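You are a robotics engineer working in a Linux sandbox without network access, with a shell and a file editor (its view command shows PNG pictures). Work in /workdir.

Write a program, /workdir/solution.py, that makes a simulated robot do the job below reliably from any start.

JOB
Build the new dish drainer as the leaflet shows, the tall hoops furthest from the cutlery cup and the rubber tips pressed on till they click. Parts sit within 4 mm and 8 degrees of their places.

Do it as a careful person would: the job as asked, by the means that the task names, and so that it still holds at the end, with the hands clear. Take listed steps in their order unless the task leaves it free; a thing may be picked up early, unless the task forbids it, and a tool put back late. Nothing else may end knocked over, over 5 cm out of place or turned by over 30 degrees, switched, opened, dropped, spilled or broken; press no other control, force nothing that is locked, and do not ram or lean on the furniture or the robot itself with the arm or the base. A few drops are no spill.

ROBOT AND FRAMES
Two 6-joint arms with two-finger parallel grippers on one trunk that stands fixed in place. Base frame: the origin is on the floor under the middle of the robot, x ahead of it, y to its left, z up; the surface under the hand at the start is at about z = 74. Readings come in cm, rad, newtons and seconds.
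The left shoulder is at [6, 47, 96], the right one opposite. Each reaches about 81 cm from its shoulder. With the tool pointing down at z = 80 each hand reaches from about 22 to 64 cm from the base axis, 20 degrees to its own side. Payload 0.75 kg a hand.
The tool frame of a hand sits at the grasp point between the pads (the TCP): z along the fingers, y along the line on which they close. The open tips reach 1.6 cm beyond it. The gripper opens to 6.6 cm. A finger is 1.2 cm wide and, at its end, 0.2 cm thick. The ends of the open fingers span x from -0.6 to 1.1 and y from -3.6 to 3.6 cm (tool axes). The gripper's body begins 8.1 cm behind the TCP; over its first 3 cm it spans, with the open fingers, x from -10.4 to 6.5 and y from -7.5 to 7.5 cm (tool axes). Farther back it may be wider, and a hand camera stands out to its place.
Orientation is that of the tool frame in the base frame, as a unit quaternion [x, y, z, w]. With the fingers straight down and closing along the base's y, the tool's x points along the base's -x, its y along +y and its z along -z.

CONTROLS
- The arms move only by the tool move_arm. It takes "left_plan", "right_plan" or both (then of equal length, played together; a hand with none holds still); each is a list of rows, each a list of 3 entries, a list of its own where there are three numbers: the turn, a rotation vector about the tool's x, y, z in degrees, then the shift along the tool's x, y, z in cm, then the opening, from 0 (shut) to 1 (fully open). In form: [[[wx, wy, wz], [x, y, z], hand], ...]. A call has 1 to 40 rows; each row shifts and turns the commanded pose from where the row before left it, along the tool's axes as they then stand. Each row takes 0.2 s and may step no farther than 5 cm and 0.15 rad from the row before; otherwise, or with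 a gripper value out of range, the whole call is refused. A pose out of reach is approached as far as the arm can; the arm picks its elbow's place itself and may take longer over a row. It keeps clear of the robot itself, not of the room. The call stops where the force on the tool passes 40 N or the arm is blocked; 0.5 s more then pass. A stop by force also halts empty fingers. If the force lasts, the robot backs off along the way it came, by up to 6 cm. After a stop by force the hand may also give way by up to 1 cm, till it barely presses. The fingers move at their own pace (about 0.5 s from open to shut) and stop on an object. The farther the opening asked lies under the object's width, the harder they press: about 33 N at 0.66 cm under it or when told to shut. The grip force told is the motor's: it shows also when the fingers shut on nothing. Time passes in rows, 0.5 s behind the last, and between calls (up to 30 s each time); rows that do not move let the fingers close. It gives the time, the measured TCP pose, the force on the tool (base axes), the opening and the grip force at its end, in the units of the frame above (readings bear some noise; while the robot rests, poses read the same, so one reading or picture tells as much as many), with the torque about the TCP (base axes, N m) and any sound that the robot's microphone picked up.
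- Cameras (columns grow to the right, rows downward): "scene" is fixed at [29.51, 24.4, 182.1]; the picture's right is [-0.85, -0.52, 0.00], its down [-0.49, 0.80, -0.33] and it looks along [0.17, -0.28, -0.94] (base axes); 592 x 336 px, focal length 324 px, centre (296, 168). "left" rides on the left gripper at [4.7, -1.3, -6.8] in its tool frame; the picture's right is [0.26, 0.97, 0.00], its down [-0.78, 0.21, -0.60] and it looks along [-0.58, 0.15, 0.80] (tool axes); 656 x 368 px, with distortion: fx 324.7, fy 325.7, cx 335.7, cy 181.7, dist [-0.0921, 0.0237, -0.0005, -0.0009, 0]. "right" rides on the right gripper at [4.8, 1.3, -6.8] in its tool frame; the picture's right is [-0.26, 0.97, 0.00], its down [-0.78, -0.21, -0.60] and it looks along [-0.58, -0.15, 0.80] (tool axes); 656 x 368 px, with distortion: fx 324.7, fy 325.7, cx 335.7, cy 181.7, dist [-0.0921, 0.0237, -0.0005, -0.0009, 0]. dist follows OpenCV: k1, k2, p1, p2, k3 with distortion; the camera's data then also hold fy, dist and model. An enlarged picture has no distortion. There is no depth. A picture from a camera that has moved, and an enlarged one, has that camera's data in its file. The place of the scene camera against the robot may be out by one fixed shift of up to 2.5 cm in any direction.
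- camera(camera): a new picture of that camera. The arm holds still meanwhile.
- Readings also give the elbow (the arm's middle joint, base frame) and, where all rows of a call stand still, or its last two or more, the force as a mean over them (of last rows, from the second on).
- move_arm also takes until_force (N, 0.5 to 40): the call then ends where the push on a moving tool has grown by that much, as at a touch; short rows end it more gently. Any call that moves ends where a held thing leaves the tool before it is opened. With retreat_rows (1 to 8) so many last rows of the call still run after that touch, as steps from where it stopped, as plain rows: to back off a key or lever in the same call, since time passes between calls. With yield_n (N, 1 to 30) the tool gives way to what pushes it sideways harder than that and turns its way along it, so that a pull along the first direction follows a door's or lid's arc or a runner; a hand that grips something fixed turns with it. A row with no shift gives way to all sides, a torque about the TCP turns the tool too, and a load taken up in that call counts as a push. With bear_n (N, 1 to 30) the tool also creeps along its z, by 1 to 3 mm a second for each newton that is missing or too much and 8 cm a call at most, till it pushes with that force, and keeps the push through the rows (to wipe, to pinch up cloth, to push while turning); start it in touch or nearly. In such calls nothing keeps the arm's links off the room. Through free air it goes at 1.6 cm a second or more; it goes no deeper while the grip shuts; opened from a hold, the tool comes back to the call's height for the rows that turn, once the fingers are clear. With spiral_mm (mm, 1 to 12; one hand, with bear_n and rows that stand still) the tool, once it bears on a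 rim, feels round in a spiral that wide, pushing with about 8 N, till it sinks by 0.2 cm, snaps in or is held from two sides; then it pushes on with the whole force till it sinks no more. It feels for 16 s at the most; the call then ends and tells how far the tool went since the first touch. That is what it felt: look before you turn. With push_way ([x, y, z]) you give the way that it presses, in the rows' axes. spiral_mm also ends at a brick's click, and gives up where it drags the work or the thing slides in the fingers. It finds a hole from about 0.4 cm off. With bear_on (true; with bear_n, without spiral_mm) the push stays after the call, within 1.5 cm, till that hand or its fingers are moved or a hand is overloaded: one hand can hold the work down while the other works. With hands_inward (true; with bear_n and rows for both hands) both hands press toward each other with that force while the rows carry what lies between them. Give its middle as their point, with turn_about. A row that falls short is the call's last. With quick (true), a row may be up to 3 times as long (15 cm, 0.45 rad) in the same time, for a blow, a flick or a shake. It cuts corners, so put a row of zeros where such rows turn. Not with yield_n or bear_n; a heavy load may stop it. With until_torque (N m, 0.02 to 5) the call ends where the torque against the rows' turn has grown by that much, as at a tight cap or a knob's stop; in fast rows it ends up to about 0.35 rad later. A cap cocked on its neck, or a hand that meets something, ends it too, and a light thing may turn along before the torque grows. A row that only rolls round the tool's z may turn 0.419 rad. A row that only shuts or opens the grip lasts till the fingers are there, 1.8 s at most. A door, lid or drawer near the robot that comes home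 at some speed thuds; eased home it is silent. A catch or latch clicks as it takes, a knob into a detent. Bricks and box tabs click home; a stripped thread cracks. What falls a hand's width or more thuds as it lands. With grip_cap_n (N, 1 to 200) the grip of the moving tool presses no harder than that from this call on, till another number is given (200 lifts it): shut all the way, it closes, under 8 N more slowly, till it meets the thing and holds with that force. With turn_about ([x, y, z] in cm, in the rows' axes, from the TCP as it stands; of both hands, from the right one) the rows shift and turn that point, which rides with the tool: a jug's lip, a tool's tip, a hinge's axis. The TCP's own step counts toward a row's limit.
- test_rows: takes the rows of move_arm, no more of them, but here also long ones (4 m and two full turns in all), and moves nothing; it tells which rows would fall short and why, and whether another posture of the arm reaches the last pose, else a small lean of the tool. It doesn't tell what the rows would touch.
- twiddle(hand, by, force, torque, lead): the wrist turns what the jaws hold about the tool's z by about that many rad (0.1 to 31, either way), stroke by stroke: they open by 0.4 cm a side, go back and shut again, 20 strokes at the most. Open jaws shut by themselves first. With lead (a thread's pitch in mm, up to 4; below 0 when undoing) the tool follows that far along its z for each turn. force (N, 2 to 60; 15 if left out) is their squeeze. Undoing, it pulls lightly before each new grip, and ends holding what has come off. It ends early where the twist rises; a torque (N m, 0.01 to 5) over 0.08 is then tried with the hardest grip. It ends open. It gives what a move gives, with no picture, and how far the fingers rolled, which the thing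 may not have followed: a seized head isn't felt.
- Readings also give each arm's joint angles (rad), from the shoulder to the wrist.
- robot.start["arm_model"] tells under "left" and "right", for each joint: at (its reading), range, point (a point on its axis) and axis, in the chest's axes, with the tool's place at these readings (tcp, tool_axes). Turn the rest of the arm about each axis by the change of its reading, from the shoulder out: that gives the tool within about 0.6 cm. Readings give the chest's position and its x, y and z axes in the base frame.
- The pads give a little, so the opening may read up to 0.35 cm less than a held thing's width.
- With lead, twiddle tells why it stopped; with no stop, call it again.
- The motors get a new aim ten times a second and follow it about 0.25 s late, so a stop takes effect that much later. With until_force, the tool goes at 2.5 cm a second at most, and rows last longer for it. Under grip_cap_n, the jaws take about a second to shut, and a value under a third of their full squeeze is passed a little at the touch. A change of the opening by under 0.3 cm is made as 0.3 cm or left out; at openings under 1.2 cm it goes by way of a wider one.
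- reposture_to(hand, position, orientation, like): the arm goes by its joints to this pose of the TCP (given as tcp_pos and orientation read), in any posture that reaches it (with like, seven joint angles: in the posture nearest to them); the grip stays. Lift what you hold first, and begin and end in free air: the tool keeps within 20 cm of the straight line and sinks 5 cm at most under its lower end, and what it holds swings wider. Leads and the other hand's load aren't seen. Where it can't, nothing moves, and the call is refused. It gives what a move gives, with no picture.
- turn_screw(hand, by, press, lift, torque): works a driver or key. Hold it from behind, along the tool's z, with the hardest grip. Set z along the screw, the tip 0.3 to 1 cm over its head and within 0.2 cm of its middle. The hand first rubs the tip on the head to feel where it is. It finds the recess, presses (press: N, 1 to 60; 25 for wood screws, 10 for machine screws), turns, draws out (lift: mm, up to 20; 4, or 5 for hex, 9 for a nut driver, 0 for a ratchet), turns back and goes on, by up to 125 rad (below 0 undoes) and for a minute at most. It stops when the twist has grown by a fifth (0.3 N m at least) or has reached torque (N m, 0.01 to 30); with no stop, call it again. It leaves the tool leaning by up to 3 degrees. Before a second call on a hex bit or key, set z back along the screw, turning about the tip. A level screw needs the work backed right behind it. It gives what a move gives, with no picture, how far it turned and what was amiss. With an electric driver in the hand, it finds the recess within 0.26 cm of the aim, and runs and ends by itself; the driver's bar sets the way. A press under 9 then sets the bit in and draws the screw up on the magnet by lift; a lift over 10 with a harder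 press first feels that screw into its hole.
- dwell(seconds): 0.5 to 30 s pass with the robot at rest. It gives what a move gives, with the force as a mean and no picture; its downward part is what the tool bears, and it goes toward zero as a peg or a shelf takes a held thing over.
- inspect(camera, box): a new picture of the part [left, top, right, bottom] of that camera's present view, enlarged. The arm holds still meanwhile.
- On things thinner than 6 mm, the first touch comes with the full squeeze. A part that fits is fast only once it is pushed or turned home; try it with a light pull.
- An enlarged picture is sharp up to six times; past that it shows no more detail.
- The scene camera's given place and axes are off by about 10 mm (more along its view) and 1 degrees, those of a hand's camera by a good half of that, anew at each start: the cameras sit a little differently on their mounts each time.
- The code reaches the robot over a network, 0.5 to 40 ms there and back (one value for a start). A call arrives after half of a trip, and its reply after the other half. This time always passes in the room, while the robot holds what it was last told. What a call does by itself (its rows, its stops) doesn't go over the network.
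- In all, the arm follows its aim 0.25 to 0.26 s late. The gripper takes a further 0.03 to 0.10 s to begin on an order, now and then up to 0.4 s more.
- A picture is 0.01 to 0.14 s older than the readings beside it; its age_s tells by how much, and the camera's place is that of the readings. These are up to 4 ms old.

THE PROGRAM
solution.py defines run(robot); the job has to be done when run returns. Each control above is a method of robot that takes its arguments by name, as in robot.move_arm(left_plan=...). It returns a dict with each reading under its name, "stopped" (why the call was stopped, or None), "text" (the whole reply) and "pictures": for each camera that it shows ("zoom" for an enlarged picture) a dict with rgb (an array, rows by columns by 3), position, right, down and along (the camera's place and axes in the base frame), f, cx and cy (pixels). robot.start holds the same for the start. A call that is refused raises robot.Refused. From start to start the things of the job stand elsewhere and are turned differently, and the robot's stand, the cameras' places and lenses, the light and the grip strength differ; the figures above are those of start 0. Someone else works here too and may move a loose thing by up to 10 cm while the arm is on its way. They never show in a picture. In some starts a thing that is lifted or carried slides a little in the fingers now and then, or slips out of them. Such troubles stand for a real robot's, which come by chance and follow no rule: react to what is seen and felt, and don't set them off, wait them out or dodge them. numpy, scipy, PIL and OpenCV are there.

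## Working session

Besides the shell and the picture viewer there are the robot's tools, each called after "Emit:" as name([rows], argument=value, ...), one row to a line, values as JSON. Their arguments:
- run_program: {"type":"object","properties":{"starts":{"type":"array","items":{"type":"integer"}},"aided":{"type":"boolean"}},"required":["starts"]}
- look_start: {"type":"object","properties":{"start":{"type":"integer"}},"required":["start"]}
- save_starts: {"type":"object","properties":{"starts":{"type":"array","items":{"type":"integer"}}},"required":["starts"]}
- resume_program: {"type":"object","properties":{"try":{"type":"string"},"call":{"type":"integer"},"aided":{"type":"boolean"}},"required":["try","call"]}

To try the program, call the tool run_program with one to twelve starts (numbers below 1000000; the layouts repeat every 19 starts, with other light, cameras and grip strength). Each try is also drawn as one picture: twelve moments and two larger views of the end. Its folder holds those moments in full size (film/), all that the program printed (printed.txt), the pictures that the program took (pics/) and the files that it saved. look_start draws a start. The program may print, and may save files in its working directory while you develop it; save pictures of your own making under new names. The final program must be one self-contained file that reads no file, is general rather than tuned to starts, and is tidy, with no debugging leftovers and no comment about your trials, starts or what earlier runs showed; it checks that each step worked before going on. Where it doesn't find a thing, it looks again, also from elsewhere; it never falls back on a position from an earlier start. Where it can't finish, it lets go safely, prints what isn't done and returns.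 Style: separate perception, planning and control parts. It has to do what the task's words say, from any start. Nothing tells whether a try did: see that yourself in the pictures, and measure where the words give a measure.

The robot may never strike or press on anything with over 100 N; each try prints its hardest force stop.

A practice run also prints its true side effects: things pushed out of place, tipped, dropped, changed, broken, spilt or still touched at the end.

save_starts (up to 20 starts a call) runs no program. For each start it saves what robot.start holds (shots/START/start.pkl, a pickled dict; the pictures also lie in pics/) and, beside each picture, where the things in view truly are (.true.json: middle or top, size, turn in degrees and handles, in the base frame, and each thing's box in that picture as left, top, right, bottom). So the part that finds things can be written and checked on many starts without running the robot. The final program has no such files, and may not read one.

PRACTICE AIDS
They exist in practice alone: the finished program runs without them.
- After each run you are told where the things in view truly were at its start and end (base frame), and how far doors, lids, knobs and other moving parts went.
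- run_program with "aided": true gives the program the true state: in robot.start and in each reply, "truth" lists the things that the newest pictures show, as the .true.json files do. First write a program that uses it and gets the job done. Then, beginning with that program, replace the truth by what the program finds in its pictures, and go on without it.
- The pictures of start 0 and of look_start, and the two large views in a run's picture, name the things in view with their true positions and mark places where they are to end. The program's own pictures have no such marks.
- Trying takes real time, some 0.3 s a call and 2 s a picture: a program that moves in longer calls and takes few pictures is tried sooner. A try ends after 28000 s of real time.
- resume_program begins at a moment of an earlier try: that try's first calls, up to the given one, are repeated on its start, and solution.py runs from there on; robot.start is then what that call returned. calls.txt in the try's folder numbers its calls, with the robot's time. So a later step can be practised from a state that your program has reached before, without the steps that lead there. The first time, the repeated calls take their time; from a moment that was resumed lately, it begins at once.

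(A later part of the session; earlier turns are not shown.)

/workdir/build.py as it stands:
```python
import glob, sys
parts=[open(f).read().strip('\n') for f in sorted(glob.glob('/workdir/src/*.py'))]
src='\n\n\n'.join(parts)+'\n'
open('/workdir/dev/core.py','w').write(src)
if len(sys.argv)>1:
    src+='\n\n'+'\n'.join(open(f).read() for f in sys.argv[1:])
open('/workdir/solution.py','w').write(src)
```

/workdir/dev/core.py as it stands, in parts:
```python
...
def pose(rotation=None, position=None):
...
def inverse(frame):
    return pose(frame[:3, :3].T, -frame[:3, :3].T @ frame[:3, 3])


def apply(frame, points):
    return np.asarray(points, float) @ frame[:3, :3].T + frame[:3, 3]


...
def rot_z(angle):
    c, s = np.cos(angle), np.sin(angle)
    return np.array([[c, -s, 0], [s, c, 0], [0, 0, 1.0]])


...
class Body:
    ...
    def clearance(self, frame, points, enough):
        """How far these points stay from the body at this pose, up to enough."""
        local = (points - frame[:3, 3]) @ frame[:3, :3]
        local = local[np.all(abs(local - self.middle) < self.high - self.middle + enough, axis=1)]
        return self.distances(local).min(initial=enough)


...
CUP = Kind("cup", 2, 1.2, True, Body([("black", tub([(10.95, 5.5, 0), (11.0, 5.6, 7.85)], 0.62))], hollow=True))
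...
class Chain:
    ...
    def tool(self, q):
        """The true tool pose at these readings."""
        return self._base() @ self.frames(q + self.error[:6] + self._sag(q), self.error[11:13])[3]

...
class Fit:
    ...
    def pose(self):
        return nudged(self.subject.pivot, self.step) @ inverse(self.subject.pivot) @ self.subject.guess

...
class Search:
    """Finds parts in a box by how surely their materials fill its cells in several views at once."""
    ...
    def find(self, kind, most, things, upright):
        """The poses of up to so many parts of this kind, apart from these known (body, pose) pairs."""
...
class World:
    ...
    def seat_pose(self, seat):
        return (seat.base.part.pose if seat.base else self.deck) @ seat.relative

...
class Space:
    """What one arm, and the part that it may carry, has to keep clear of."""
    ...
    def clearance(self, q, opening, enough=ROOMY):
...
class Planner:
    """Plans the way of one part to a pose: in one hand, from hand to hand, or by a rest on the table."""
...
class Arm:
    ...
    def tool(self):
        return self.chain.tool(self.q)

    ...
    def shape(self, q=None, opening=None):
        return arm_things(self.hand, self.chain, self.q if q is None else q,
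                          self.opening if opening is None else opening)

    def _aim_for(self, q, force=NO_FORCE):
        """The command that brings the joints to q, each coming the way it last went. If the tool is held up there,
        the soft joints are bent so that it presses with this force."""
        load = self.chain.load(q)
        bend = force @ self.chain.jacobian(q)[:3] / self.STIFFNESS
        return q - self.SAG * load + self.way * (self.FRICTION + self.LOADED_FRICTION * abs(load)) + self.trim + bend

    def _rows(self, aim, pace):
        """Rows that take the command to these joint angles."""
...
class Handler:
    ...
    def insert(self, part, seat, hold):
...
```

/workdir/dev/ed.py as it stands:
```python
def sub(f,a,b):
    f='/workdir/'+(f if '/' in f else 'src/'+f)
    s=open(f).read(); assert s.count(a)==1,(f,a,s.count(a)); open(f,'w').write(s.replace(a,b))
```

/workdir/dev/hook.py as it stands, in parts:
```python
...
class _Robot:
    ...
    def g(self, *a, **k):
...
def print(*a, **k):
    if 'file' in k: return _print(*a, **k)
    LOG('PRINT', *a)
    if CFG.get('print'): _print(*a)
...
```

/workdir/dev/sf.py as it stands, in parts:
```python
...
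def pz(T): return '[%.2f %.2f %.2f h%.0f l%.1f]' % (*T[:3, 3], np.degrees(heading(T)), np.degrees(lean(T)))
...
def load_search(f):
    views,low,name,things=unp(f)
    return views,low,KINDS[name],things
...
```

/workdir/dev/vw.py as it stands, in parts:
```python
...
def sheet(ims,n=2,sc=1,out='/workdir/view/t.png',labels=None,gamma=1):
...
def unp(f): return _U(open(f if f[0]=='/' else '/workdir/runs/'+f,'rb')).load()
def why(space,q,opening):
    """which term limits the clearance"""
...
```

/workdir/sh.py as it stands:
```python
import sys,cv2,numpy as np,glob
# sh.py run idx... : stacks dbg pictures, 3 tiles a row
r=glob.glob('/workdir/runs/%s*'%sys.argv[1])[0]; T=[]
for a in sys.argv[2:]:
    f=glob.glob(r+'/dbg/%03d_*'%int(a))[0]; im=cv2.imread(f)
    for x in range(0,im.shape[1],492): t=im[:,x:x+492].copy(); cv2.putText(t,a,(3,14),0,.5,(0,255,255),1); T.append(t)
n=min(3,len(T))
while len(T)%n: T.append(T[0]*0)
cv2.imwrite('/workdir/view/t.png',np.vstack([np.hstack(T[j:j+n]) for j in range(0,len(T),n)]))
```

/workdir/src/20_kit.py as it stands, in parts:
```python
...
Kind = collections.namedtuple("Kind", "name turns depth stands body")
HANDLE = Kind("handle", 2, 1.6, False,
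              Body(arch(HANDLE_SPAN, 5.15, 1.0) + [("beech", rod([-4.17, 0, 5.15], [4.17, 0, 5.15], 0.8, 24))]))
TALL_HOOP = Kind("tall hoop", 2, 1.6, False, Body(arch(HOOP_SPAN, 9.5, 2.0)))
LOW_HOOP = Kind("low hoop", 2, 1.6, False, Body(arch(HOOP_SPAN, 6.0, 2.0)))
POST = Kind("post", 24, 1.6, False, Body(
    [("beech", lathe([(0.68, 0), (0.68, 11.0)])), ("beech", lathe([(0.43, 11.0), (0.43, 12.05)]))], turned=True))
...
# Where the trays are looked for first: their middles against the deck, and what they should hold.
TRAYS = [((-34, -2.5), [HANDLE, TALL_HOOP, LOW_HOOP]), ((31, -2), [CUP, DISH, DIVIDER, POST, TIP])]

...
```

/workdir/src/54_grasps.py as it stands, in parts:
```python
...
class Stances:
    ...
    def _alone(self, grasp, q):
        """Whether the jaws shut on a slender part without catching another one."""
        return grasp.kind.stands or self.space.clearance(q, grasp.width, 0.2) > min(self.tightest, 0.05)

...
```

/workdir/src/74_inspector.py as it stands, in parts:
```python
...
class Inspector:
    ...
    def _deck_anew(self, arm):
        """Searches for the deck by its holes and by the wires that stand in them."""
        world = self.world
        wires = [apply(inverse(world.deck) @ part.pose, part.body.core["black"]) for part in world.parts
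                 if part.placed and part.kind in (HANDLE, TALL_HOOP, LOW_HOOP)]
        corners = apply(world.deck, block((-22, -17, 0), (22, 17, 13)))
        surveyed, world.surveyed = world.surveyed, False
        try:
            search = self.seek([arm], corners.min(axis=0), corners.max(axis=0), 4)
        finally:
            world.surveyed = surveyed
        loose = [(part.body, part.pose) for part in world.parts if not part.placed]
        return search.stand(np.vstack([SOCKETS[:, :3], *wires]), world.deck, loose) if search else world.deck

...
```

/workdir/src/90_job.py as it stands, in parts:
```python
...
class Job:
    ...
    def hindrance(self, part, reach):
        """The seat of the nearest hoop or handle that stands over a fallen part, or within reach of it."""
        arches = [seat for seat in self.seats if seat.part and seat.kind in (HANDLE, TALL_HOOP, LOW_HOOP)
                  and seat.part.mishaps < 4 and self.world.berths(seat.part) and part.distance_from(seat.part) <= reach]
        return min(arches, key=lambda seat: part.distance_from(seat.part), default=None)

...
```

```bash
cd /workdir && grep -n "HANDLE, TALL_HOOP, LOW_HOOP" src/*.py; python3 - <<'EOF'
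import sys; sys.path.insert(0,'dev')
from ed import sub
sub('src/20_kit.py','''POST = Kind("post",''','''WIRES = [HANDLE, TALL_HOOP, LOW_HOOP]
POST = Kind("post",''')
sub('src/20_kit.py','''((-34, -2.5), [HANDLE, TALL_HOOP, LOW_HOOP])''','''((-34, -2.5), WIRES)''')
sub('src/54_grasps.py','''        """Whether the jaws shut on a slender part without catching another one."""
        return grasp.kind.stands or self''','''        """Whether the jaws shut on a wire without catching another one."""
        return grasp.kind not in WIRES or self''')
sub('src/74_inspector.py','part.kind in (HANDLE, TALL_HOOP, LOW_HOOP)','part.kind in WIRES')
sub('src/90_job.py','''seat.kind in (HANDLE, TALL_HOOP, LOW_HOOP)
                  and seat.part.mishaps < 4 and self''','''seat.kind in WIRES and seat.part.mishaps < 4
                  and self''')
EOF
python3 build.py; grep -n "49 N" -B14 -A22 runs/064_start199/log.txt | cut -c1-230 | head -70
```

```text
src/20_kit.py:55:TRAYS = [((-34, -2.5), [HANDLE, TALL_HOOP, LOW_HOOP]), ((31, -2), [CUP, DISH, DIVIDER, POST, TIP])]
src/74_inspector.py:206:                 if part.placed and part.kind in (HANDLE, TALL_HOOP, LOW_HOOP)]
src/90_job.py:137:        arches = [seat for seat in self.seats if seat.part and seat.kind in (HANDLE, TALL_HOOP, LOW_HOOP)
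367- 909 1829    = measure left ->  fit q1.09 n74 v5 d0.077 step [0.5 0.7 0.1] [ 0.05 -0.07  0.01] 075_measure
368- 909 1829   = in_hand tip[61.56 -10.16 93.48 h-161 l2.3] ->  
369- 910 1834   = park left ->  
370- 925 1850    = _line_up tip[61.30 -10.22 87.85 h-161 l0.3] -> 0.10 
371- 927 1853    bear 6 off [0.23 0.09 0.42] F [8.5, 6.5, 12.3] turn 0.8
372- 928 1854    !! move_arm None heard: snap 
373- 928 1854    bear 10 off [ 0.08 -0.02  0.02] F [8.7, 6.2, 15.2] turn 0.3
374- 928 1854   = _press tip[61.48 -10.29 86.47 h-162 l0.6] -> True 
375- 935 1867    = measure left ->  fit q1.14 n112 v2 d0.054 step [-0.3  0.5  0. ] [0.06 0.03 0.04] 076_measure
376- 935 1867   = at_rest tip[61.34 -10.32 86.49 h-161 l1.1] ->  
377- 935 1867  SEATED tip [ 0.01 -0.08  0.04] lean 0.6 
378- 935 1867  ==== seat 14 tip real 1149
379- 935 1867  = choose seat tip -> tip[38.38 -44.18 74.38 h31 l0.1] plan 0.8 r(0.4,0.0,1.6 p40 l0 c0.1) insert r(0.4,0.0,1.6 p40 l0 c0.0) 
380- 935 1867  > pick tip[38.38 -44.18 74.38 h31 l0.1] r(0.4,0.0,1.6 p40 l0 c0.1)
381: 936 1874   !! move_arm stopped in row 30 (right hand): the force on the tool passed its limit at 49 N (the readings are from after the stop); the commanded pose is now the measured one stopped in row 30 (right hand): the forc
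382- 936 1874   FOLLOW FAILED right from [ 0.66  0.73  0.99 -0.26  0.92 -2.67] aim [ 0.67  0.7   0.98 -0.27  0.92 -2.65] path [[0.59, 0.25, 1.93, -0.55, 1.04, -0.63], [0.63, 0.35, 2.33, -1.06, 0.84, 2.55]] 2 at [ 0.65  0.27  2.18 
383: 936 1874  X pick the right arm was stopped: stopped in row 30 (right hand): the force on the tool passed its limit at 49 N (the readings are from after the stop); the commanded pose is now the measured one 
384: 936 1874  PRINT Looking again, as the right arm was stopped: stopped in row 30 (right hand): the force on the tool passed its limit at 49 N (the readings are from after the stop); the commanded pose is now the measured one.
385- 936 1874  > recover tip[38.38 -44.18 74.38 h121 l0.1] False
386- 942 1883    = measure right ->  fit q1.14 n105 v2 d0.042 step [-0.1  0.3  0. ] [0.05 0.   0.09] 077_measure
387- 942 1883   = at_rest tip[38.35 -44.14 74.47 h121 l0.4] ->  
388- 942 1883  = choose seat tip -> tip[38.35 -44.14 74.47 h121 l0.4] plan 0.7 r(0.2,0.0,1.4 p40 l0 c0.2) insert r(0.2,0.0,1.4 p40 l0 c0.0) 
389- 942 1883  > pick tip[38.35 -44.14 74.47 h121 l0.4] r(0.2,0.0,1.4 p40 l0 c0.2)
390- 946 1890   = glance tip[38.32 -44.10 74.42 h121 l0.3] -> True fit q1.14 n38 v1 d0.075 step [ 0.  0. -0.] [ 0.06 -0.01  0.01] 078_glance
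391- 949 1892   = settle 0.10 -> 0.04 
392- 950 1894   = settle 0.12 -> 0.11 
393- 951 1895   gripped right 1.56
394- 952 1897  = choose seat tip -> tip[38.36 -43.96 76.98 h121 l0.5] plan 0.6 r(0.3,0.0,1.4 p40 l0 c0.0) insert r(0.3,0.0,1.4 p40 l0 c0.0) 
395- 952 1897  > insert tip[38.36 -43.96 76.98 h121 l0.5] seat tip r(0.3,0.0,1.4 p40 l0 c0.0)
396- 953 1902   = park left ->  
397- 958 1915    = measure left ->  fit q1.76 n151 v2 d0.047 step [-0.  0.  0.] [-0.02 -0.01 -0.01] 079_measure
398- 958 1915   = at_rest post[60.90 -2.77 75.44 h-161 l0.3] ->  
399- 958 1915   SEATED post [ 0.02  0.02 -0.01] lean 0.3 
400- 969 1936    = measure left ->  fit q0.84 n96 v5 d0.072 step [ 0.4  0.  -0.1] [-0.01 -0.03  0.04] 080_measure
401- 969 1936   = in_hand tip[61.05 -2.68 93.59 h-146 l0.9] ->  
402- 970 1942   = park left ->  
403- 995 1971    = _line_up tip[60.78 -2.82 87.86 h-146 l0.2] -> 0.08 
404- 997 1973    bear 6 off [0.12 0.07 0.52] F [3.6, 4.4, 10.2] turn 0.7
405- 998 1974    !! move_arm None heard: snap 
406- 998 1974    bear 10 off [ 0.02 -0.06  0.06] F [6.9, 4.9, 14.0] turn 0.3
```

```bash
cd /workdir && grep -n "left the tool" -B22 -A8 runs/064_start205/log.txt | cut -c1-200 | head -50
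```

```text
139- 363  810   = deck right -> 0.08 
140- 371  835    = measure right ->  fit q0.99 n291 v2 d0.031 step [ 1.2 -0.2  0.7] [-0.36  0.05  0.02] 027_measure
141- 371  835   = in_hand tall hoop[54.19 9.04 82.29 h178 l1.0] ->  
142- 373  841   = park right ->  
143- 383  852    = _line_up tall hoop[53.72 8.96 77.54 h179 l0.1] -> 0.09 
144- 391  867    = measure right ->  fit q0.96 n197 v2 d0.043 step [-2.4  0.2  0.6] [ 0.04 -0.04 -0.14] 028_measure
145- 392  872    = park right ->  
146- 392  872   = _lower tall hoop[53.86 8.94 75.68 h179 l2.1] -> True 
147- 392  872   LOWERED tall hoop True 0.15 0.34
148- 399  888    = measure right ->  fit q0.98 n312 v2 d0.035 step [-3.4  0.1  0. ] [-0.04  0.02  0.03] 029_measure
149- 399  888   = at_rest tall hoop[53.80 9.01 75.37 h179 l3.4] ->  
150- 399  888  SEATED tall hoop [ 0.04 -0.31  0.02] lean 3.4 turn 0.0
151- 399  888  ==== seat 5 tall hoop real 519
152- 399  888  = choose seat tall hoop -> tall hoop[62.25 33.88 74.38 h-178 l0.3] plan 2.2 l(2.4,0.0,9.9 p14 l0 c0.0) insert l(2.4,0.0,9.9 p14 l0 c1.6) 
153- 399  888  > pick tall hoop[62.25 33.88 74.38 h-178 l0.3] l(2.4,0.0,9.9 p14 l0 c0.0)
154- 402  891   = glance tall hoop[62.32 33.93 74.40 h-178 l0.6] -> True fit q0.89 n113 v1 d0.104 step [ 0.1 -0.3  0.1] [-0.02  0.06 -0.  ] 030_glance
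155- 406  895   = settle 0.10 -> 0.08 
156- 408  898   = settle 0.12 -> 0.06 
157- 409  899   gripped left 0.48
158- 410  900  = choose seat tall hoop -> tall hoop[62.41 33.97 76.84 h-178 l0.7] plan 2.2 l(2.4,0.0,9.9 p15 l0 c0.0) insert l(2.4,0.0,9.9 p15 l0 c1.6) 
159- 410  900  > insert tall hoop[62.41 33.97 76.84 h-178 l0.7] seat tall hoop l(2.4,0.0,9.9 p15 l0 c1.6)
160- 411  905   = park right ->  
161: 412  907   !! move_arm stopped in row 5 (left hand): the held thing left the tool; the commanded pose is now the measured one stopped in row 5 (left hand): the held thing left the tool; the comma
162- 412  907   FOLLOW FAILED left from [ 0.25  0.62  1.3  -0.02  1.01  0.31] aim [ 0.25  0.57  1.3  -0.02  1.01  0.3 ] path [[0.42, 0.3, 1.05, -0.02, 1.09, 0.45], [0.77, 0.92, 0.46, -0.1, 1.61, 0.71]
163: 412  907  X insert the left arm was stopped: stopped in row 5 (left hand): the held thing left the tool; the commanded pose is now the measured one 
164: 412  907  PRINT Looking again, as the left arm was stopped: stopped in row 5 (left hand): the held thing left the tool; the commanded pose is now the measured one.
165- 412  907  > recover tall hoop[65.66 27.77 90.75 h-178 l14.3] False
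166- 413  908   > find_anew tall hoop[65.90 27.70 90.87 h-178 l14.8]
167- 418  916     = measure left 0.80 1 ->  fit q0.91 n120 v1 d0.041 step [-0. -0.  0.] [ 0.   -0.   -0.01] 031_measure
168- 418  916    = deck left -> 0.01 
169- 418  916    > survey 
170- 430  936     find tall hoop 1 of 1 [77.92 18.47 74.36 h-142 l83.9] 032_find
171- 430  936  = choose seat tall hoop -> tall hoop[77.92 18.47 74.36 h-142 l83.9] noplan 
172- 430  936  PRINT Looking again, as no way was found to bring the tall hoop to its place.
```

```bash
cd /workdir && sed -n 381,382p runs/064_start199/log.txt | cut -c190-900; grep -n "^ *93[5-8]\b" runs/064_start199/calls.txt | cut -c1-260; grep -n "cup" runs/064_start199/log.txt | cut -c1-170 | head; ls runs/064_start199/state | tr '\n' ' '; ls runs/064_start199 runs/064_start199/film | head -40
```

```text
pped in row 30 (right hand): the force on the tool passed its limit at 49 N (the readings are from after the stop); the commanded pose is now the measured one [[0.482, 0.949, 0.0, 1.009, 1.55, 0.822, 1.981], [0.646, 0.274, 0.0, 2.178, -0.92, 0.944, 1.484]]
0.84, 2.55]] 2 at [ 0.65  0.27  2.18 -0.92  0.94  1.48]
935:935 1866.7 s inspect
936:936 1873.5 s move_arm
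937:937 1874.6 s move_arm
938:938 1875.6 s reposture_to
13: 107  248   find cup 1 of 1 [49.85 -40.63 74.39 h-180 l0.3] 
459:1105 2157  ==== seat 17 cup real 1389
460:1105 2157  = choose seat cup -> cup[49.85 -40.63 74.39 h-180 l0.3] plan 0.1 r(0.0,0.0,7.0 p0 l0 c0.0) insert r(0.0,0.0,7.0 p0 l0 c0.1) 
461:1105 2157  > pick cup[49.85 -40.63 74.39 h-180 l0.3] r(0.0,0.0,7.0 p0 l0 c0.0)
462:1109 2164   = glance cup[49.85 -40.63 74.39 h-180 l0.3] -> False fit q0.07 n83 v1 d0.280 step [ 0.  -0.2 -0. ] [-0.05 -0.01 -0.01] 090_glance
464:1117 2179   X at_rest the cup is not where it was 
465:1117 2179  X pick the cup is not where it was 
466:1117 2179  PRINT Looking again, as the cup is not where it was.
467:1117 2179  > recover cup[49.85 -40.63 74.39 h-180 l0.3] True
468:1117 2179   > find_anew cup[49.85 -40.63 74.39 h-180 l0.3]
00_107.pkl 01_167.pkl 02_236.pkl 03_290.pkl 04_346.pkl 05_407.pkl 06_463.pkl 07_529.pkl 08_589.pkl 09_654.pkl 10_724.pkl 11_783.pkl 12_831.pkl 13_883.pkl 14_935.pkl 15_1005.pkl 16_1056.pkl 17_1105.pkl 18_1181.pkl runs/064_start199:
calls.txt
dbg
film
film.png
fit_090.pkl
fit_091.pkl
fit_100.pkl
log.txt
moves.pkl
pics
printed.txt
solution.py
state

runs/064_start199/film:
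00_0s.png
01_64s.png
02_133s.png
03_227s.png
04_365s.png
05_571s.png
06_892s.png
07_1108s.png
08_1367s.png
09_1697s.png
10_2089s.png
11_2485s.png
```

```bash
cd /workdir && cat src/70_arm.py src/30_kinematics.py
```

```text
# ======================================================================================
# Control: one arm
# ======================================================================================
NO_FORCE = np.zeros(3)


class Arm:
    """Drives one arm by its joints, making up for their sag and friction."""

    SAG = np.array([0, 0.015, 0.010, 0.011, 0.007, 0])
    FRICTION = np.array([0.0045, 0.001, 0.0072, 0.0028, 0.0016, 0.0055])
    LOADED_FRICTION = np.array([0, 0.0095, 0, 0, 0, 0])
    STIFFNESS = 100 * np.array([120, 225, 200, 45, 70, 10])

    def __init__(self, robot, hand):
        self.robot, self.hand, self.partner = robot, hand, None
        self.chain = Chain(hand, robot.start)
        self.camera = HandCamera(robot, hand, self.chain)
        self.read(robot.start)
        self.trim, self.way = np.zeros(6), np.zeros(6)
        self.aim, self.jaws, self.in_step = self.q, 1.0, False
        self.gripped, self.snaps, self.trail = 0.0, 0, collections.deque(maxlen=8)

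    def read(self, reply):
        """Takes the readings of both arms, since the idle one creeps."""
        self.reply = reply
        for arm in filter(None, (self, self.partner)):
            arm.q, arm.opening = joint_reading(reply, arm.hand, arm.chain), reply[arm.hand + "_opening"]

    @property
    def tool(self):
        return self.chain.tool(self.q)

    @property
    def emptied(self):
        """Whether what the jaws had gripped has gone."""
        return self.opening < 0.4 * self.gripped

    def shape(self, q=None, opening=None):
        return arm_things(self.hand, self.chain, self.q if q is None else q,
                          self.opening if opening is None else opening)

    def _aim_for(self, q, force=NO_FORCE):
        """The command that brings the joints to q, each coming the way it last went. If the tool is held up there,
        the soft joints are bent so that it presses with this force."""
        load = self.chain.load(q)
        bend = force @ self.chain.jacobian(q)[:3] / self.STIFFNESS
        return q - self.SAG * load + self.way * (self.FRICTION + self.LOADED_FRICTION * abs(load)) + self.trim + bend

    def _rows(self, aim, pace):
        """Rows that take the command to these joint angles."""
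        count = 1
        while True:
            poses = [self.chain.forward(self.aim + (aim - self.aim) * k / count) for k in range(count + 1)]
            steps = [inverse(a) @ b for a, b in zip(poses, poses[1:])]
            worst = max(np.max(np.divide(gap(np.eye(4), step), (4.8, 0.145))) for step in steps) / pace
            if worst <= 1:
                self.aim = aim
                return [[np.degrees(rotation_vector(step[:3, :3])).tolist(), step[:3, 3].tolist(), self.jaws]
                        for step in steps]
            count = max(count + 1, int(count * worst))

    def _still(self, count):
        return [[[0, 0, 0], [0, 0, 0], self.jaws]] * count

    def _play(self, rows):
        for first in range(0, len(rows), 40):
            self.read(self.robot.move_arm(**{self.hand + "_plan": rows[first:first + 40]}))
            self.snaps += any(line.startswith("heard") and ("snap" in line or "click" in line)
                              for line in self.reply["text"].splitlines())
            if self.reply["stopped"] or "out of reach" in self.reply["text"]:
                self.way[:], self.aim, self.in_step = 0, self.q, False
                if self.reply["stopped"]:
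                    raise Trouble(f"the {self.hand} arm was stopped: {self.reply['stopped']}")
                raise OutOfReach(f"the {self.hand} arm fell short")
            if self.emptied:
                raise Trouble(f"the {self.hand} hand has lost what it held")

    def synchronise(self):
        """Makes the robot's command the same as the one kept here. Needs free air."""
        self.trim[:] = 0
        self.aim = self._aim_for(self.q)
        tool = self.chain.forward(self.aim)
        try:
            self.read(self.robot.reposture_to(hand=self.hand, position=tool[:3, 3].tolist(),
                                              orientation=Rotation.from_matrix(tool[:3, :3]).as_quat().tolist(),
                                              like=np.insert(self.aim, 2, 0).tolist()))
            self.in_step = True
        except self.robot.Refused:
            self.aim = self.q

    def follow(self, path, pace=1.0, pause=0, learn=0.0, force=NO_FORCE):
        """Goes through these joint readings, with pause rows of rest at each."""
        rows, last = [], self.q
        for q in path:
            self.way = np.clip((q - last) / 0.0015, -1, 1)
            rows += self._rows(self._aim_for(q, force), pace) + self._still(pause)
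            last = q
        self._play(rows)
        self.trim = np.clip(self.trim + learn * (last - self.q), -0.02, 0.02)

    def glide(self, tool, speed=6.0, force=NO_FORCE):
        """Goes to this pose along a straight line."""
        start = self.tool
        count = int(max(np.divide(gap(start, tool), (1.0, 0.08)))) + 1
        path = self.chain.reach(np.array([between(start, tool, (k + 1) / count) for k in range(count)]))
        cramped = self.chain.room(path).min() < min(self.chain.room(self.q) - 0.02, -0.12)
        if cramped or abs(np.diff([self.q, *path], axis=0)).max() > 1:
            raise OutOfReach(f"the {self.hand} arm cannot go straight there")
        self.follow(path, speed / 24, force=force)

    def miss(self, tool, points):
        """By how much these points of the tool would have to move for it to be at this pose."""
        return apply(tool, points) - apply(self.tool, points)

    def settle(self, tool, points, tolerance, tries=6):
        """Brings these points of the tool within tolerance of their places. Gives the miss that is left."""
        for attempt in range(tries + 1):
            miss = np.linalg.norm(self.miss(tool, points) * (1, 1, 0.4), axis=1).max()
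            if miss < tolerance or attempt == tries:
                return miss
            self.follow([self.chain.reach(tool)], learn=0.5)

    def bear(self, q, force, direction=-Z):
        """Makes the tool, held up at readings q, press in this direction with this force."""
        self._play(self._rows(self._aim_for(q, force * direction), 0.15))

    def relax(self):
        """Takes the strain out of the joints, so that the tool neither presses nor creeps."""
        self.way[:] = 0
        self.bear(self.q, 0)

    def set_jaws(self, opening):
        """Opens or shuts the jaws to this width."""
        jaws = float(np.clip(opening / FULL_OPENING, 0, 1))
        if jaws != self.jaws:
            self.jaws, self.gripped = jaws, 0.0
            self._play(self._still(1))

    def grip(self):
        """Shuts the jaws, and gives the width at which they stop."""
        self.set_jaws(0)
        self.gripped = self.opening
        return self.gripped

    def feel(self):
        """Stands still for a moment, so that the jaws follow what they hold."""
        self.read(self.robot.dwell(seconds=1.0))


def both_arms(robot):
    arms = {hand: Arm(robot, hand) for hand in HANDS}
    for hand, arm in arms.items():
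        arm.partner = arms[OTHER[hand]]
    return arms
# ======================================================================================
# Kinematics
# ======================================================================================
class Chain:
    """One arm's six joints: as the motors read them, and as they truly stand."""

    # How far the true arm may differ from the told one: joint offsets, shift and tilt of the base,
    # lengths of the upper arm and the forearm, and sag of four joints.
    SPREAD = np.r_[np.radians([2.0, 0.5, 0.5, 5.0, 1.5, 5.0]), [0.35] * 3, [0.008] * 2, [0.1] * 2, [0.005] * 4]

    def __init__(self, hand, start):
        model = start["arm_model"][hand]
        used = [0, 1, 3, 4, 5, 6]
        points = np.array(model["point"])
        upper = points[3] - points[1]
        self.side = SIDE[hand]
        self.shoulder = np.round(np.array(start["chest position"]) + points[1], 1)
        self.upper = np.linalg.norm(upper)
        self.crank = np.arctan2(np.hypot(*upper[:2]), upper[2]) - model["at"][1]
        self.fore = round(np.linalg.norm(points[5] - points[3]), 1)
        self.hand = round(np.linalg.norm(model["tcp"] - points[5]), 1)
        self.limits = np.array(model["range"])[used]
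        # The elbow is kept from swinging back to the trunk, and elbow and wrist from being stretched.
        self.limits[[0, 1, 2, 4], 0] = -0.9, -0.85, self.crank + 0.2, 0.2
        self.error = np.zeros(len(self.SPREAD))

    def frames(self, q, longer=(0.0, 0.0)):
        """Upper arm, forearm, wrist and tool frames at these angles; each has its z along the link."""
        s = self.side
        base = rot_z(s * q[0])
        upper = base @ rot_y(q[1] + self.crank)
        fore = base @ rot_y(q[1] + q[2])
        rolled = fore @ rot_z(s * q[3])
        wrist = rolled @ rot_y(q[4])
        elbow_at = self.shoulder + upper[:, 2] * (self.upper + longer[0])
        wrist_at = elbow_at + fore[:, 2] * (self.fore + longer[1])
        return (pose(upper, self.shoulder), pose(rolled, elbow_at), pose(wrist, wrist_at),
                pose(wrist @ rot_z(s * q[5]), wrist_at + wrist[:, 2] * self.hand))

    def forward(self, q):
        return self.frames(q)[3]

    def solve(self, tools, longer=(0.0, 0.0)):
        """The elbow-up angles that give these tool poses; a pose that is too far gets a stretched arm."""
        upper, fore = self.upper + longer[0], self.fore + longer[1]
        wrist = tools[..., :3, 3] - self.hand * tools[..., :3, 2] - self.shoulder
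        reach, height = np.hypot(wrist[..., 0], wrist[..., 1]), wrist[..., 2]
        bend = np.arccos(np.clip((reach ** 2 + height ** 2 - upper ** 2 - fore ** 2) / (2 * upper * fore), -1, 1))
        rise = np.arctan2(reach, height) - np.arctan2(fore * np.sin(bend), upper + fore * np.cos(bend))
        azimuth = np.arctan2(wrist[..., 1], wrist[..., 0])
        forearm = Rotation.from_euler("ZY", np.c_[np.ravel(azimuth), np.ravel(rise + bend)]).as_matrix()
        m = forearm.reshape(azimuth.shape + (3, 3)).swapaxes(-1, -2) @ tools[..., :3, :3]
        return np.stack([self.side * azimuth, rise - self.crank, bend + self.crank,
                         self.side * np.arctan2(m[..., 1, 2], m[..., 0, 2]), np.arccos(np.clip(m[..., 2, 2], -1, 1)),
                         self.side * np.arctan2(m[..., 2, 1], -m[..., 2, 0])], axis=-1)

    def jacobian(self, q):
        """Shift (rows 0 to 2) and turn (rows 3 to 5) of the tool for each joint, in base axes."""
        upper, fore, wrist, tool = self.frames(q)
        joints = [(self.side * Z, upper), (upper[:3, 1], upper), (upper[:3, 1], fore),
                  (self.side * fore[:3, 2], wrist), (wrist[:3, 1], wrist), (self.side * wrist[:3, 2], wrist)]
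        return np.array([np.r_[cross(axis, tool[:3, 3] - at[:3, 3]), axis] for axis, at in joints]).T

    def room(self, q):
        """How far these readings stay from the joints' stops and from stretched postures."""
        return np.minimum(q - self.limits[:, 0], self.limits[:, 1] - q).min(axis=-1)

    def load(self, q):
        """How the arm's weight bears on each joint; about 1 with the links beyond it level."""
        _, shoulder, elbow, roll, wrist, _ = q.T
        s, c = np.sin(shoulder + elbow), np.cos(shoulder + elbow)
        hand = np.sin(wrist) * np.cos(roll) * c + np.cos(wrist) * s
        return np.array([0 * s, np.sin(shoulder + self.crank) + 0.7 * s + 0.15 * hand, s + 0.2 * hand,
                         -np.sin(wrist) * np.sin(roll) * s, np.cos(wrist) * np.cos(roll) * s + np.sin(wrist) * c,
                         0 * s]).T

    def _base(self):
        """How the arm's true base stands against the told one."""
        tilt = rot_x(self.error[9]) @ rot_y(self.error[10])
        return pose(tilt, self.shoulder + self.error[6:9] - tilt @ self.shoulder)

    def _sag(self, q):
        return np.array([0, *self.error[13:], 0]) * self.load(q)

    def tool(self, q):
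        """The true tool pose at these readings."""
        return self._base() @ self.frames(q + self.error[:6] + self._sag(q), self.error[11:13])[3]

    def reach(self, tools):
        """The readings at which the tool truly has these poses, wherever they leave room."""
        q = self.solve(inverse(self._base()) @ tools, self.error[11:13]) - self.error[:6]
        return wrapped(q - self._sag(q))
```

```bash
cd /workdir && python3 - <<'EOF'
import sys,glob; sys.path.insert(0,'dev')
from sf import *
job=unp('064_start199/state/14_935.pkl'); w=job.world; a=w.arms['right']
print('err',np.degrees(a.chain.error[:6]).round(1), 'deck',pz(w.deck))
sp=Space(w,a)
q0=np.array([0.66,0.73,0.99,-0.26,0.92,-2.67]);q1=np.array([0.59, 0.25, 1.93, -0.55, 1.04, -0.63]);q2=np.array([0.63, 0.35, 2.33, -1.06, 0.84, 2.55])
print('walls',sp.walls)
for s in np.arange(0,1.01,.1):
    q=q1+(q2-q1)*s
    th=a.shape(q,3.1); P=[apply(f,b.corners) for b,f in th]
    print('%.1f'%s,q.round(2),'tcp',a.chain.tool(q)[:3,3].round(1),'palm lo',P[3].min(0).round(1),'hi',P[3].max(0).round(1),'%.1f'%sp.clearance(q,3.1,9),why(sp,q,3.1))
q=np.array([0.646,0.274,2.178,-0.92,0.944,1.484]); th=a.shape(q,3.1)
for b,f in th: P=apply(f,b.corners); print(f[:3,3].round(1),P.min(0).round(1),P.max(0).round(1))
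print(a.chain.tool(q).round(2)); print(why(sp,q,3.1))
l=w.arms['left']; print(l.tool.round(2))
EOF
grep -n "cup" runs/064_start199/log.txt | sed -n 10,16p | cut -c1-170; ls runs/064_start199/pics | wc -l
```

```text
err [-0.5  0.3 -0.2  2.2  0.7 -2.4] deck [53.38 -14.27 74.05 h-86 l0.0]
walls [-62.  57.]
0.0 [ 0.59  0.25  1.93 -0.55  1.04 -0.63] tcp [ 42.  -33.7  88.5] palm lo [ 32.3 -37.2  91.7] hi [ 48.1 -16.7 102.6] 2.7 {'self': 1.29, 'link0_thing25/26': 5.81, 'link4_thing10/26': 6.04}
0.1 [ 0.59  0.26  1.97 -0.6   1.02 -0.31] tcp [ 41.6 -34.5  87.4] palm lo [ 31.8 -37.6  90.2] hi [ 48.  -17.  101.4] 4.9 {'self': 2.57, 'link4_thing10/26': 4.94, 'link0_thing25/26': 5.85}
0.2 [ 0.6   0.27  2.01 -0.65  1.    0.01] tcp [ 41.2 -35.4  86.5] palm lo [ 31.8 -37.6  88.6] hi [ 48.3 -18.1 100.2] 3.9 {'self': 3.58, 'link4_thing10/26': 3.88, 'link0_thing25/26': 5.9}
0.3 [ 0.6   0.28  2.05 -0.7   0.98  0.32] tcp [ 40.7 -36.2  85.6] palm lo [ 31.8 -38.9  87.4] hi [ 49.6 -19.8  98.9] 2.9 {'link4_thing10/26': 2.86, 'self': 2.9, 'link3_thing7/26': 5.35}
0.4 [ 0.61  0.29  2.09 -0.75  0.96  0.64] tcp [ 40.2 -37.   84.7] palm lo [ 30.9 -40.1  86.4] hi [ 50.  -22.2  98.5] 2.9 {'self': 1.85, 'link4_thing10/26': 2.92, 'link0_thing25/26': 5.98}
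0.5 [ 0.61  0.3   2.13 -0.8   0.94  0.96] tcp [ 39.7 -37.8  83.8] palm lo [ 30.6 -41.   85.2] hi [ 49.4 -24.9  99.2] 2.8 {'self': 1.33, 'link4_thing10/26': 3.6, 'link0_thing25/26': 6.02}
0.6 [ 0.61  0.31  2.17 -0.86  0.92  1.28] tcp [ 39.1 -38.5  83. ] palm lo [ 30.2 -41.4  84.3] hi [ 48.7 -26.8  99.9] 4.1 {'self': 2.11, 'link4_thing10/26': 4.13, 'solid2_4': 5.91}
0.7 [ 0.62  0.32  2.21 -0.91  0.9   1.6 ] tcp [ 38.5 -39.2  82.2] palm lo [ 29.9 -42.2  83.6] hi [ 47.8 -27.3 100.4] 3.7 {'self': 2.98, 'link4_thing10/26': 3.74, 'link4_thing17/26': 5.13}
0.8 [ 0.62  0.33  2.25 -0.96  0.88  1.91] tcp [ 37.9 -39.9  81.5] palm lo [ 29.1 -42.9  82.4] hi [ 46.2 -28.1 100.5] 3.3 {'self': 1.96, 'link4_thing10/26': 3.31, 'link4_thing17/26': 4.35}
0.9 [ 0.63  0.34  2.29 -1.01  0.86  2.23] tcp [ 37.2 -40.5  80.7] palm lo [ 27.3 -43.7  81.5] hi [ 43.7 -29.1 100.1] 2.6 {'self': 1.27, 'link4_thing10/26': 3.33, 'link4_thing17/26': 3.62}
1.0 [ 0.63  0.35  2.33 -1.06  0.84  2.55] tcp [ 36.5 -41.1  80. ] palm lo [ 26.  -45.6  81. ] hi [ 41.9 -30.2  99.2] 3.0 {'self': 2.22, 'link4_thing17/26': 2.97, 'link4_thing10/26': 4.1}
[  6. -47.  96.] [ -3.6 -55.5  90.6] [ 23.4 -32.7 129. ]
[ 17.2 -38.7 123.2] [ 12.1 -43.2  94.9] [ 37.5 -23.  128.7]
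[ 32.6 -27.3 100. ] [ 27.  -35.3  91.7] [ 39.1 -23.  105.5]
[ 39.6 -37.9  84.7] [ 30.4 -40.8  85.8] [ 48.3 -26.2 102.7]
[ 39.6 -37.9  84.7] [ 34.  -40.4  82.2] [ 41.9 -30.3  93.4]
[[ -0.9    0.27   0.35  39.62]
 [  0.05   0.85  -0.53 -37.95]
 [ -0.44  -0.45  -0.77  84.7 ]
 [  0.     0.     0.     1.  ]]
{'self': 2.58, 'link4_thing10/26': 3.25, 'link0_thing25/26': 5.48}
[[ 0.64 -0.74  0.22 59.91]
 [-0.06 -0.33 -0.94  3.17]
 [ 0.77  0.59 -0.25 92.41]
 [ 0.    0.    0.    1.  ]]
468:1117 2179   > find_anew cup[49.85 -40.63 74.39 h-180 l0.3]
472:1132 2213     find cup 1 of 1 [47.18 -38.09 74.38 h176 l0.6] 
474:1132 2213  = choose seat cup -> cup[47.18 -38.09 74.38 h176 l0.6] plan 0.1 r(0.0,0.0,7.0 p0 l0 c0.0) insert r(0.0,0.0,7.0 p0 l0 c0.1) 
475:1132 2213  > pick cup[47.18 -38.09 74.38 h176 l0.6] r(0.0,0.0,7.0 p0 l0 c0.0)
476:1135 2220   = glance cup[47.17 -38.16 74.39 h-4 l0.2] -> True fit q1.00 n82 v1 d0.123 step [ 0.3  0.2 -0.1] [-0.03 -0.02 -0.01] 093_glance
480:1141 2228  = choose seat cup -> cup[47.18 -38.20 76.72 h-4 l0.3] plan 0.0 r(0.0,0.0,6.9 p0 l0 c0.0) insert r(0.0,0.0,6.9 p0 l0 c0.1) 
481:1141 2228  > insert cup[47.18 -38.20 76.72 h-4 l0.3] seat cup r(0.0,0.0,6.9 p0 l0 c0.1)
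534
```

```bash
cd /workdir && ls runs/064_start199/pics | sed -n '395,425p' | tr '\n' ' '; sed -n 352,366p runs/064_start199/log.txt | cut -c1-150; python3 - <<'EOF'
import sys,glob,json; sys.path.insert(0,'dev')
from sf import *
ims=[cv2.imread('/workdir/runs/064_start199/film/%s.png'%n)[:,:,::-1] for n in ('08_1367s','09_1697s','10_2089s')]
print(ims[0].shape); sheet(ims,n=3,sc=500/ims[0].shape[1])
EOF
```

```text
617_zoom.json 617_zoom.png 619_zoom.json 619_zoom.png 630_zoom.json 630_zoom.png 632_zoom.json 632_zoom.png 638_zoom.json 638_zoom.png 641_zoom.json 641_zoom.png 646_left.json 646_left.png 658_zoom.json 658_zoom.png 660_zoom.json 660_zoom.png 675_zoom.json 675_zoom.png 678_zoom.json 678_zoom.png 680_zoom.json 680_zoom.png 695_zoom.json 695_zoom.png 697_zoom.json 697_zoom.png 699_zoom.json 699_zoom.png 705_zoom.json  883 1776    = measure left ->  fit q1.65 n127 v2 d0.058 step [ 0.1  0.3 -0. ] [-0.03  0.02  0.  ] 072_measure
 883 1776   = at_rest post[61.83 -17.76 75.46 h-146 l0.3] ->  
 883 1776  SEATED post [ 0. -0.  0.] lean 0.3 
 883 1776  ==== seat 13 tip real 1079
 883 1776  = choose seat tip -> tip[38.33 -38.65 74.40 h34 l0.4] plan 0.5 r(0.2,0.0,1.4 p30 l0 c0.1) insert r(0.2,0.0,1.4 p30 l0 c0.0) 
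 883 1776  > pick tip[38.33 -38.65 74.40 h34 l0.4] r(0.2,0.0,1.4 p30 l0 c0.1)
 887 1782   = glance tip[38.30 -38.62 74.39 h94 l0.4] -> True fit q1.14 n42 v1 d0.055 step [ 0. -0.  0.] [-0.03  0.03 -0.  ] 073_glance
 890 1784   = settle 0.10 -> 0.06 
 891 1786   = settle 0.12 -> 0.11 
 892 1787   gripped right 1.54
 893 1789  = choose seat tip -> tip[38.35 -38.62 76.88 h94 l0.5] plan 0.4 r(0.0,-0.0,1.4 p30 l0 c0.0) insert r(0.0,-0.0,1.4 p30 l0 c0.0) 
 893 1789  > insert tip[38.35 -38.62 76.88 h94 l0.5] seat tip r(0.0,-0.0,1.4 p30 l0 c0.0)
 898 1803    = measure left ->  fit q1.61 n149 v2 d0.062 step [0.2 0.2 0. ] [-0.04  0.01  0.03] 074_measure
 898 1803   = at_rest post[61.48 -10.24 75.45 h-146 l0.5] ->  
 898 1803   SEATED post [ 0.1   0.02 -0.  ] lean 0.5 
(400, 640, 3)
```

View /workdir/view/t.png

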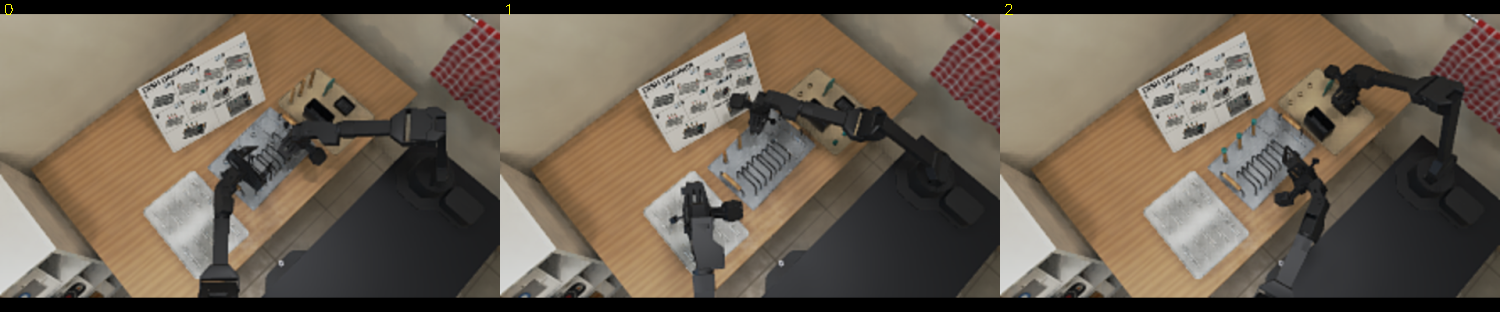

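```bash
cd /workdir && ls runs/064_start199/pics | grep png | awk -F_ '$1>=860 && $1<=960' | tr '\n' ' '; python3 - <<'EOF'
import sys,glob,json; sys.path.insert(0,'dev')
from sf import *
fs=[f for f in sorted(glob.glob('/workdir/runs/064_start199/pics/*_right.png')) if 780<=int(f.split('/')[-1].split('_')[0])<=960]
ims=[(255*(cv2.imread(f)[:,:,::-1]/255.)**.6).astype(np.uint8) for f in fs]
sheet(ims,n=2,sc=.9,labels=[f.split('/')[-1] for f in fs])
EOF
```

```text
863_zoom.png 875_zoom.png 877_zoom.png 880_zoom.png 882_zoom.png 888_zoom.png 890_zoom.png 893_right.png 902_zoom.png 906_zoom.png 908_zoom.png 910_zoom.png 912_zoom.png 928_zoom.png 930_zoom.png 932_zoom.png 934_zoom.png 941_zoom.png 943_zoom.png 947_right.png 957_zoom.png 959_zoom.png 
```

View /workdir/view/t.png

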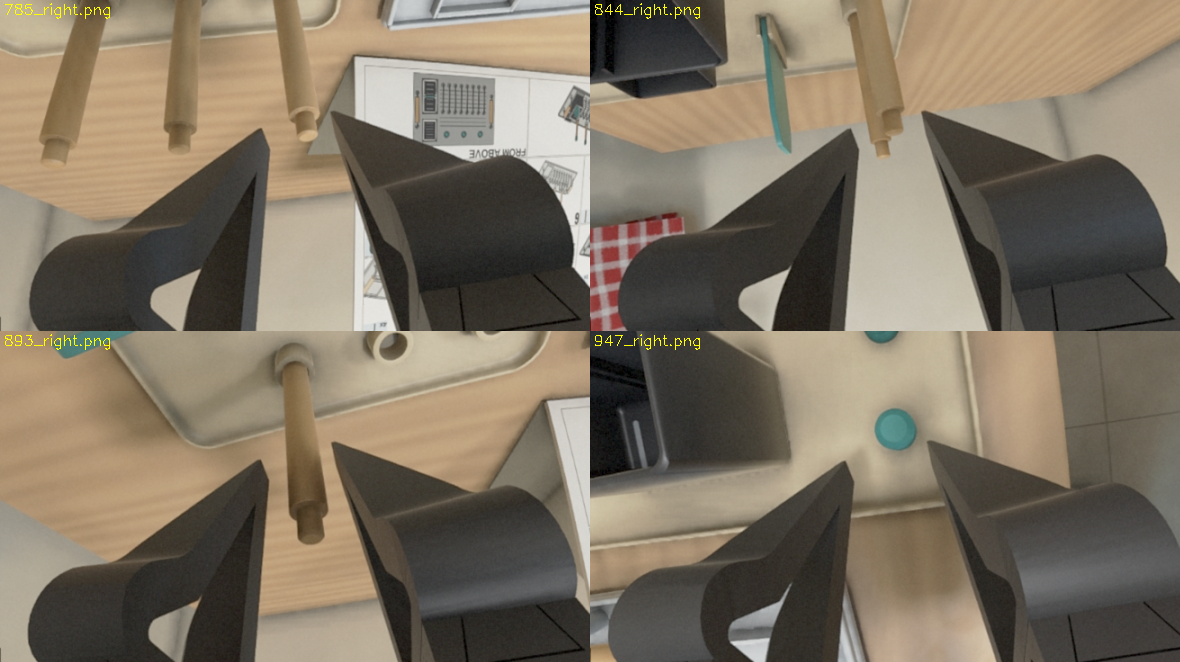

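```bash
cd /workdir && python3 - <<'EOF'
import sys,glob,json; sys.path.insert(0,'dev')
from sf import *
job=unp('064_start199/state/14_935.pkl'); w=job.world; a=w.arms['right']
q1=np.array([0.59, 0.25, 1.93, -0.55, 1.04, -0.63]);q2=np.array([0.63, 0.35, 2.33, -1.06, 0.84, 2.55])
n1=len(a._rows(a._aim_for(q1),1.0)); n2=len(a._rows(a._aim_for(q2),1.0)); print('rows',n1,'+1+',n2,'opening',a.opening)
cup=[p for p in w.parts if p.kind is CUP][0]
for name,T in [('old',cup.pose),('new',pose(rot_z(np.radians(176)),[47.18,-38.09,74.38]))]:
    pts=apply(T,CUP.body.cloud); out=[]
    for s in np.arange(.3,1.01,.05):
        th=a.shape(q1+(q2-q1)*s,3.1); out.append('%.2f:%.1f'%(s,min(b.clearance(f,pts,9) for b,f in th[3:])))
    print(name,*out)
fs=[f for f in sorted(glob.glob('/workdir/runs/064_start199/pics/*.png'),key=lambda f:int(f.split('/')[-1].split('_')[0])) if 990<=int(f.split('/')[-1].split('_')[0])<=1012]
ims=[(255*(cv2.imread(f)[:,:,::-1]/255.)**.6).astype(np.uint8) for f in fs]
sheet(ims,n=3,sc=.6,labels=[f.split('/')[-1] for f in fs])
EOF
```

```text
rows 14 +1+ 19 opening 3.15
old 0.30:2.9 0.35:2.8 0.40:2.9 0.45:3.2 0.50:3.6 0.55:4.0 0.60:4.1 0.65:4.0 0.70:3.7 0.75:3.5 0.80:3.3 0.85:3.2 0.90:3.3 0.95:3.7 1.00:4.1
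new 0.30:1.5 0.35:1.3 0.40:1.1 0.45:1.1 0.50:1.1 0.55:1.3 0.60:1.2 0.65:1.0 0.70:1.0 0.75:1.0 0.80:1.0 0.85:1.1 0.90:1.3 0.95:1.5 1.00:2.0
```

View /workdir/view/t.png

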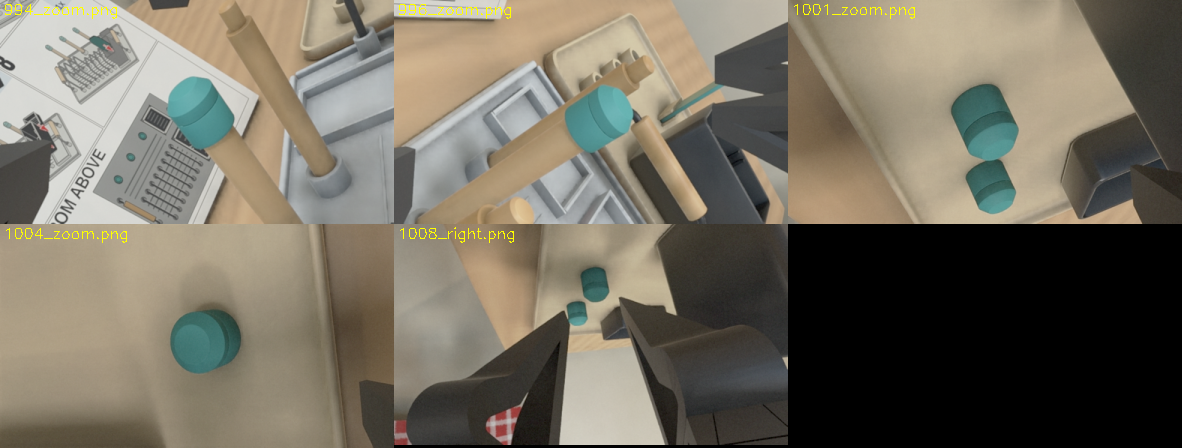

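```bash
cd /workdir && python3 sh.py 064_start205 32; python3 - <<'EOF'
import sys,glob,json; sys.path.insert(0,'dev')
from sf import *
job=unp(sorted(glob.glob('/workdir/runs/064_start205/state/05*'))[0]); w=job.world
part=[p for p in w.parts if p.kind is TALL_HOOP and not p.placed][0]
part.pose=pose(rot_z(0),[0,0,0])
views,low,kind,things=load_search('064_start205/search_032.pkl')
part.pose=Search(views,low,low+[26,26,14],low[2]).find(kind,1,things,False)[0]; print(pz(part.pose),pz(w.deck))
ends=np.array([[4.5,0,0],[-4.5,0,0],[2.5,0,9.5],[-2.5,0,9.5]])
print(apply(part.pose,ends)); print(apply(inverse(w.deck)@part.pose,ends))
pl=Planner(w,part,w.seat_pose(job.seats[5]))
for h,st in pl.starts.items():
    us=np.nonzero(np.isfinite(st.least))[0]
    print(h,len(st.choices),len(us))
    res=[]
    for i in us:
        t=st.strain[i].argmin(); g=st.choices[i]
        if g.fits:
            cs=[st.space.clearance(q,g.opening) for q in st.postures[:4,i,t]]; k=int(np.argmin(cs))
            res.append((round(min(cs),2),k,apply(g.frame,[.15,0,.6]).round(1),why(st.space,st.postures[k,i,t],g.opening)))
    for r in sorted(res,key=lambda r:-r[0])[:6]: print('   ',r)
EOF
```

```text
[77.92 18.47 74.36 h-142 l83.9] [57.61 1.65 73.94 h-91 l0.0]
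[[74.4  15.68 74.58]
 [81.45 21.26 74.15]
 [70.14 24.35 75.5 ]
 [74.05 27.45 75.26]]
[[-14.36  16.51   0.63]
 [-20.08  23.44   0.21]
 [-22.94  12.07   1.55]
 [-26.12  15.92   1.32]]
left 1236 66
    (np.float64(-0.25), 1, array([0.3, 0.7, 9.9]), {'link3_thing6/20': -0.25, 'link4_thing6/20': 0.34, 'link3_thing0/20': 0.87})
    (np.float64(-0.25), 1, array([-0.3, -0.7,  9.9]), {'link3_thing6/20': -0.25, 'link4_thing6/20': 0.34, 'link3_thing0/20': 0.87})
    (np.float64(-0.25), 1, array([0.3, 0.7, 9.9]), {'link3_thing6/20': -0.25, 'link4_thing6/20': 0.34, 'link3_thing0/20': 0.87})
    (np.float64(-0.25), 1, array([-0.3, -0.7,  9.9]), {'link3_thing6/20': -0.25, 'link4_thing6/20': 0.34, 'link3_thing0/20': 0.87})
    (np.float64(-0.55), 1, array([4.7, 0.6, 7.5]), {'link3_thing6/20': -0.55, 'link3_thing0/20': 1.16, 'self': 2.16})
    (np.float64(-0.76), 0, array([ 1.7, -0.5, 10. ]), {'link3_thing6/20': -0.96, 'link4_thing6/20': -0.81, 'solid3_4': -0.76})
right 1236 0
```

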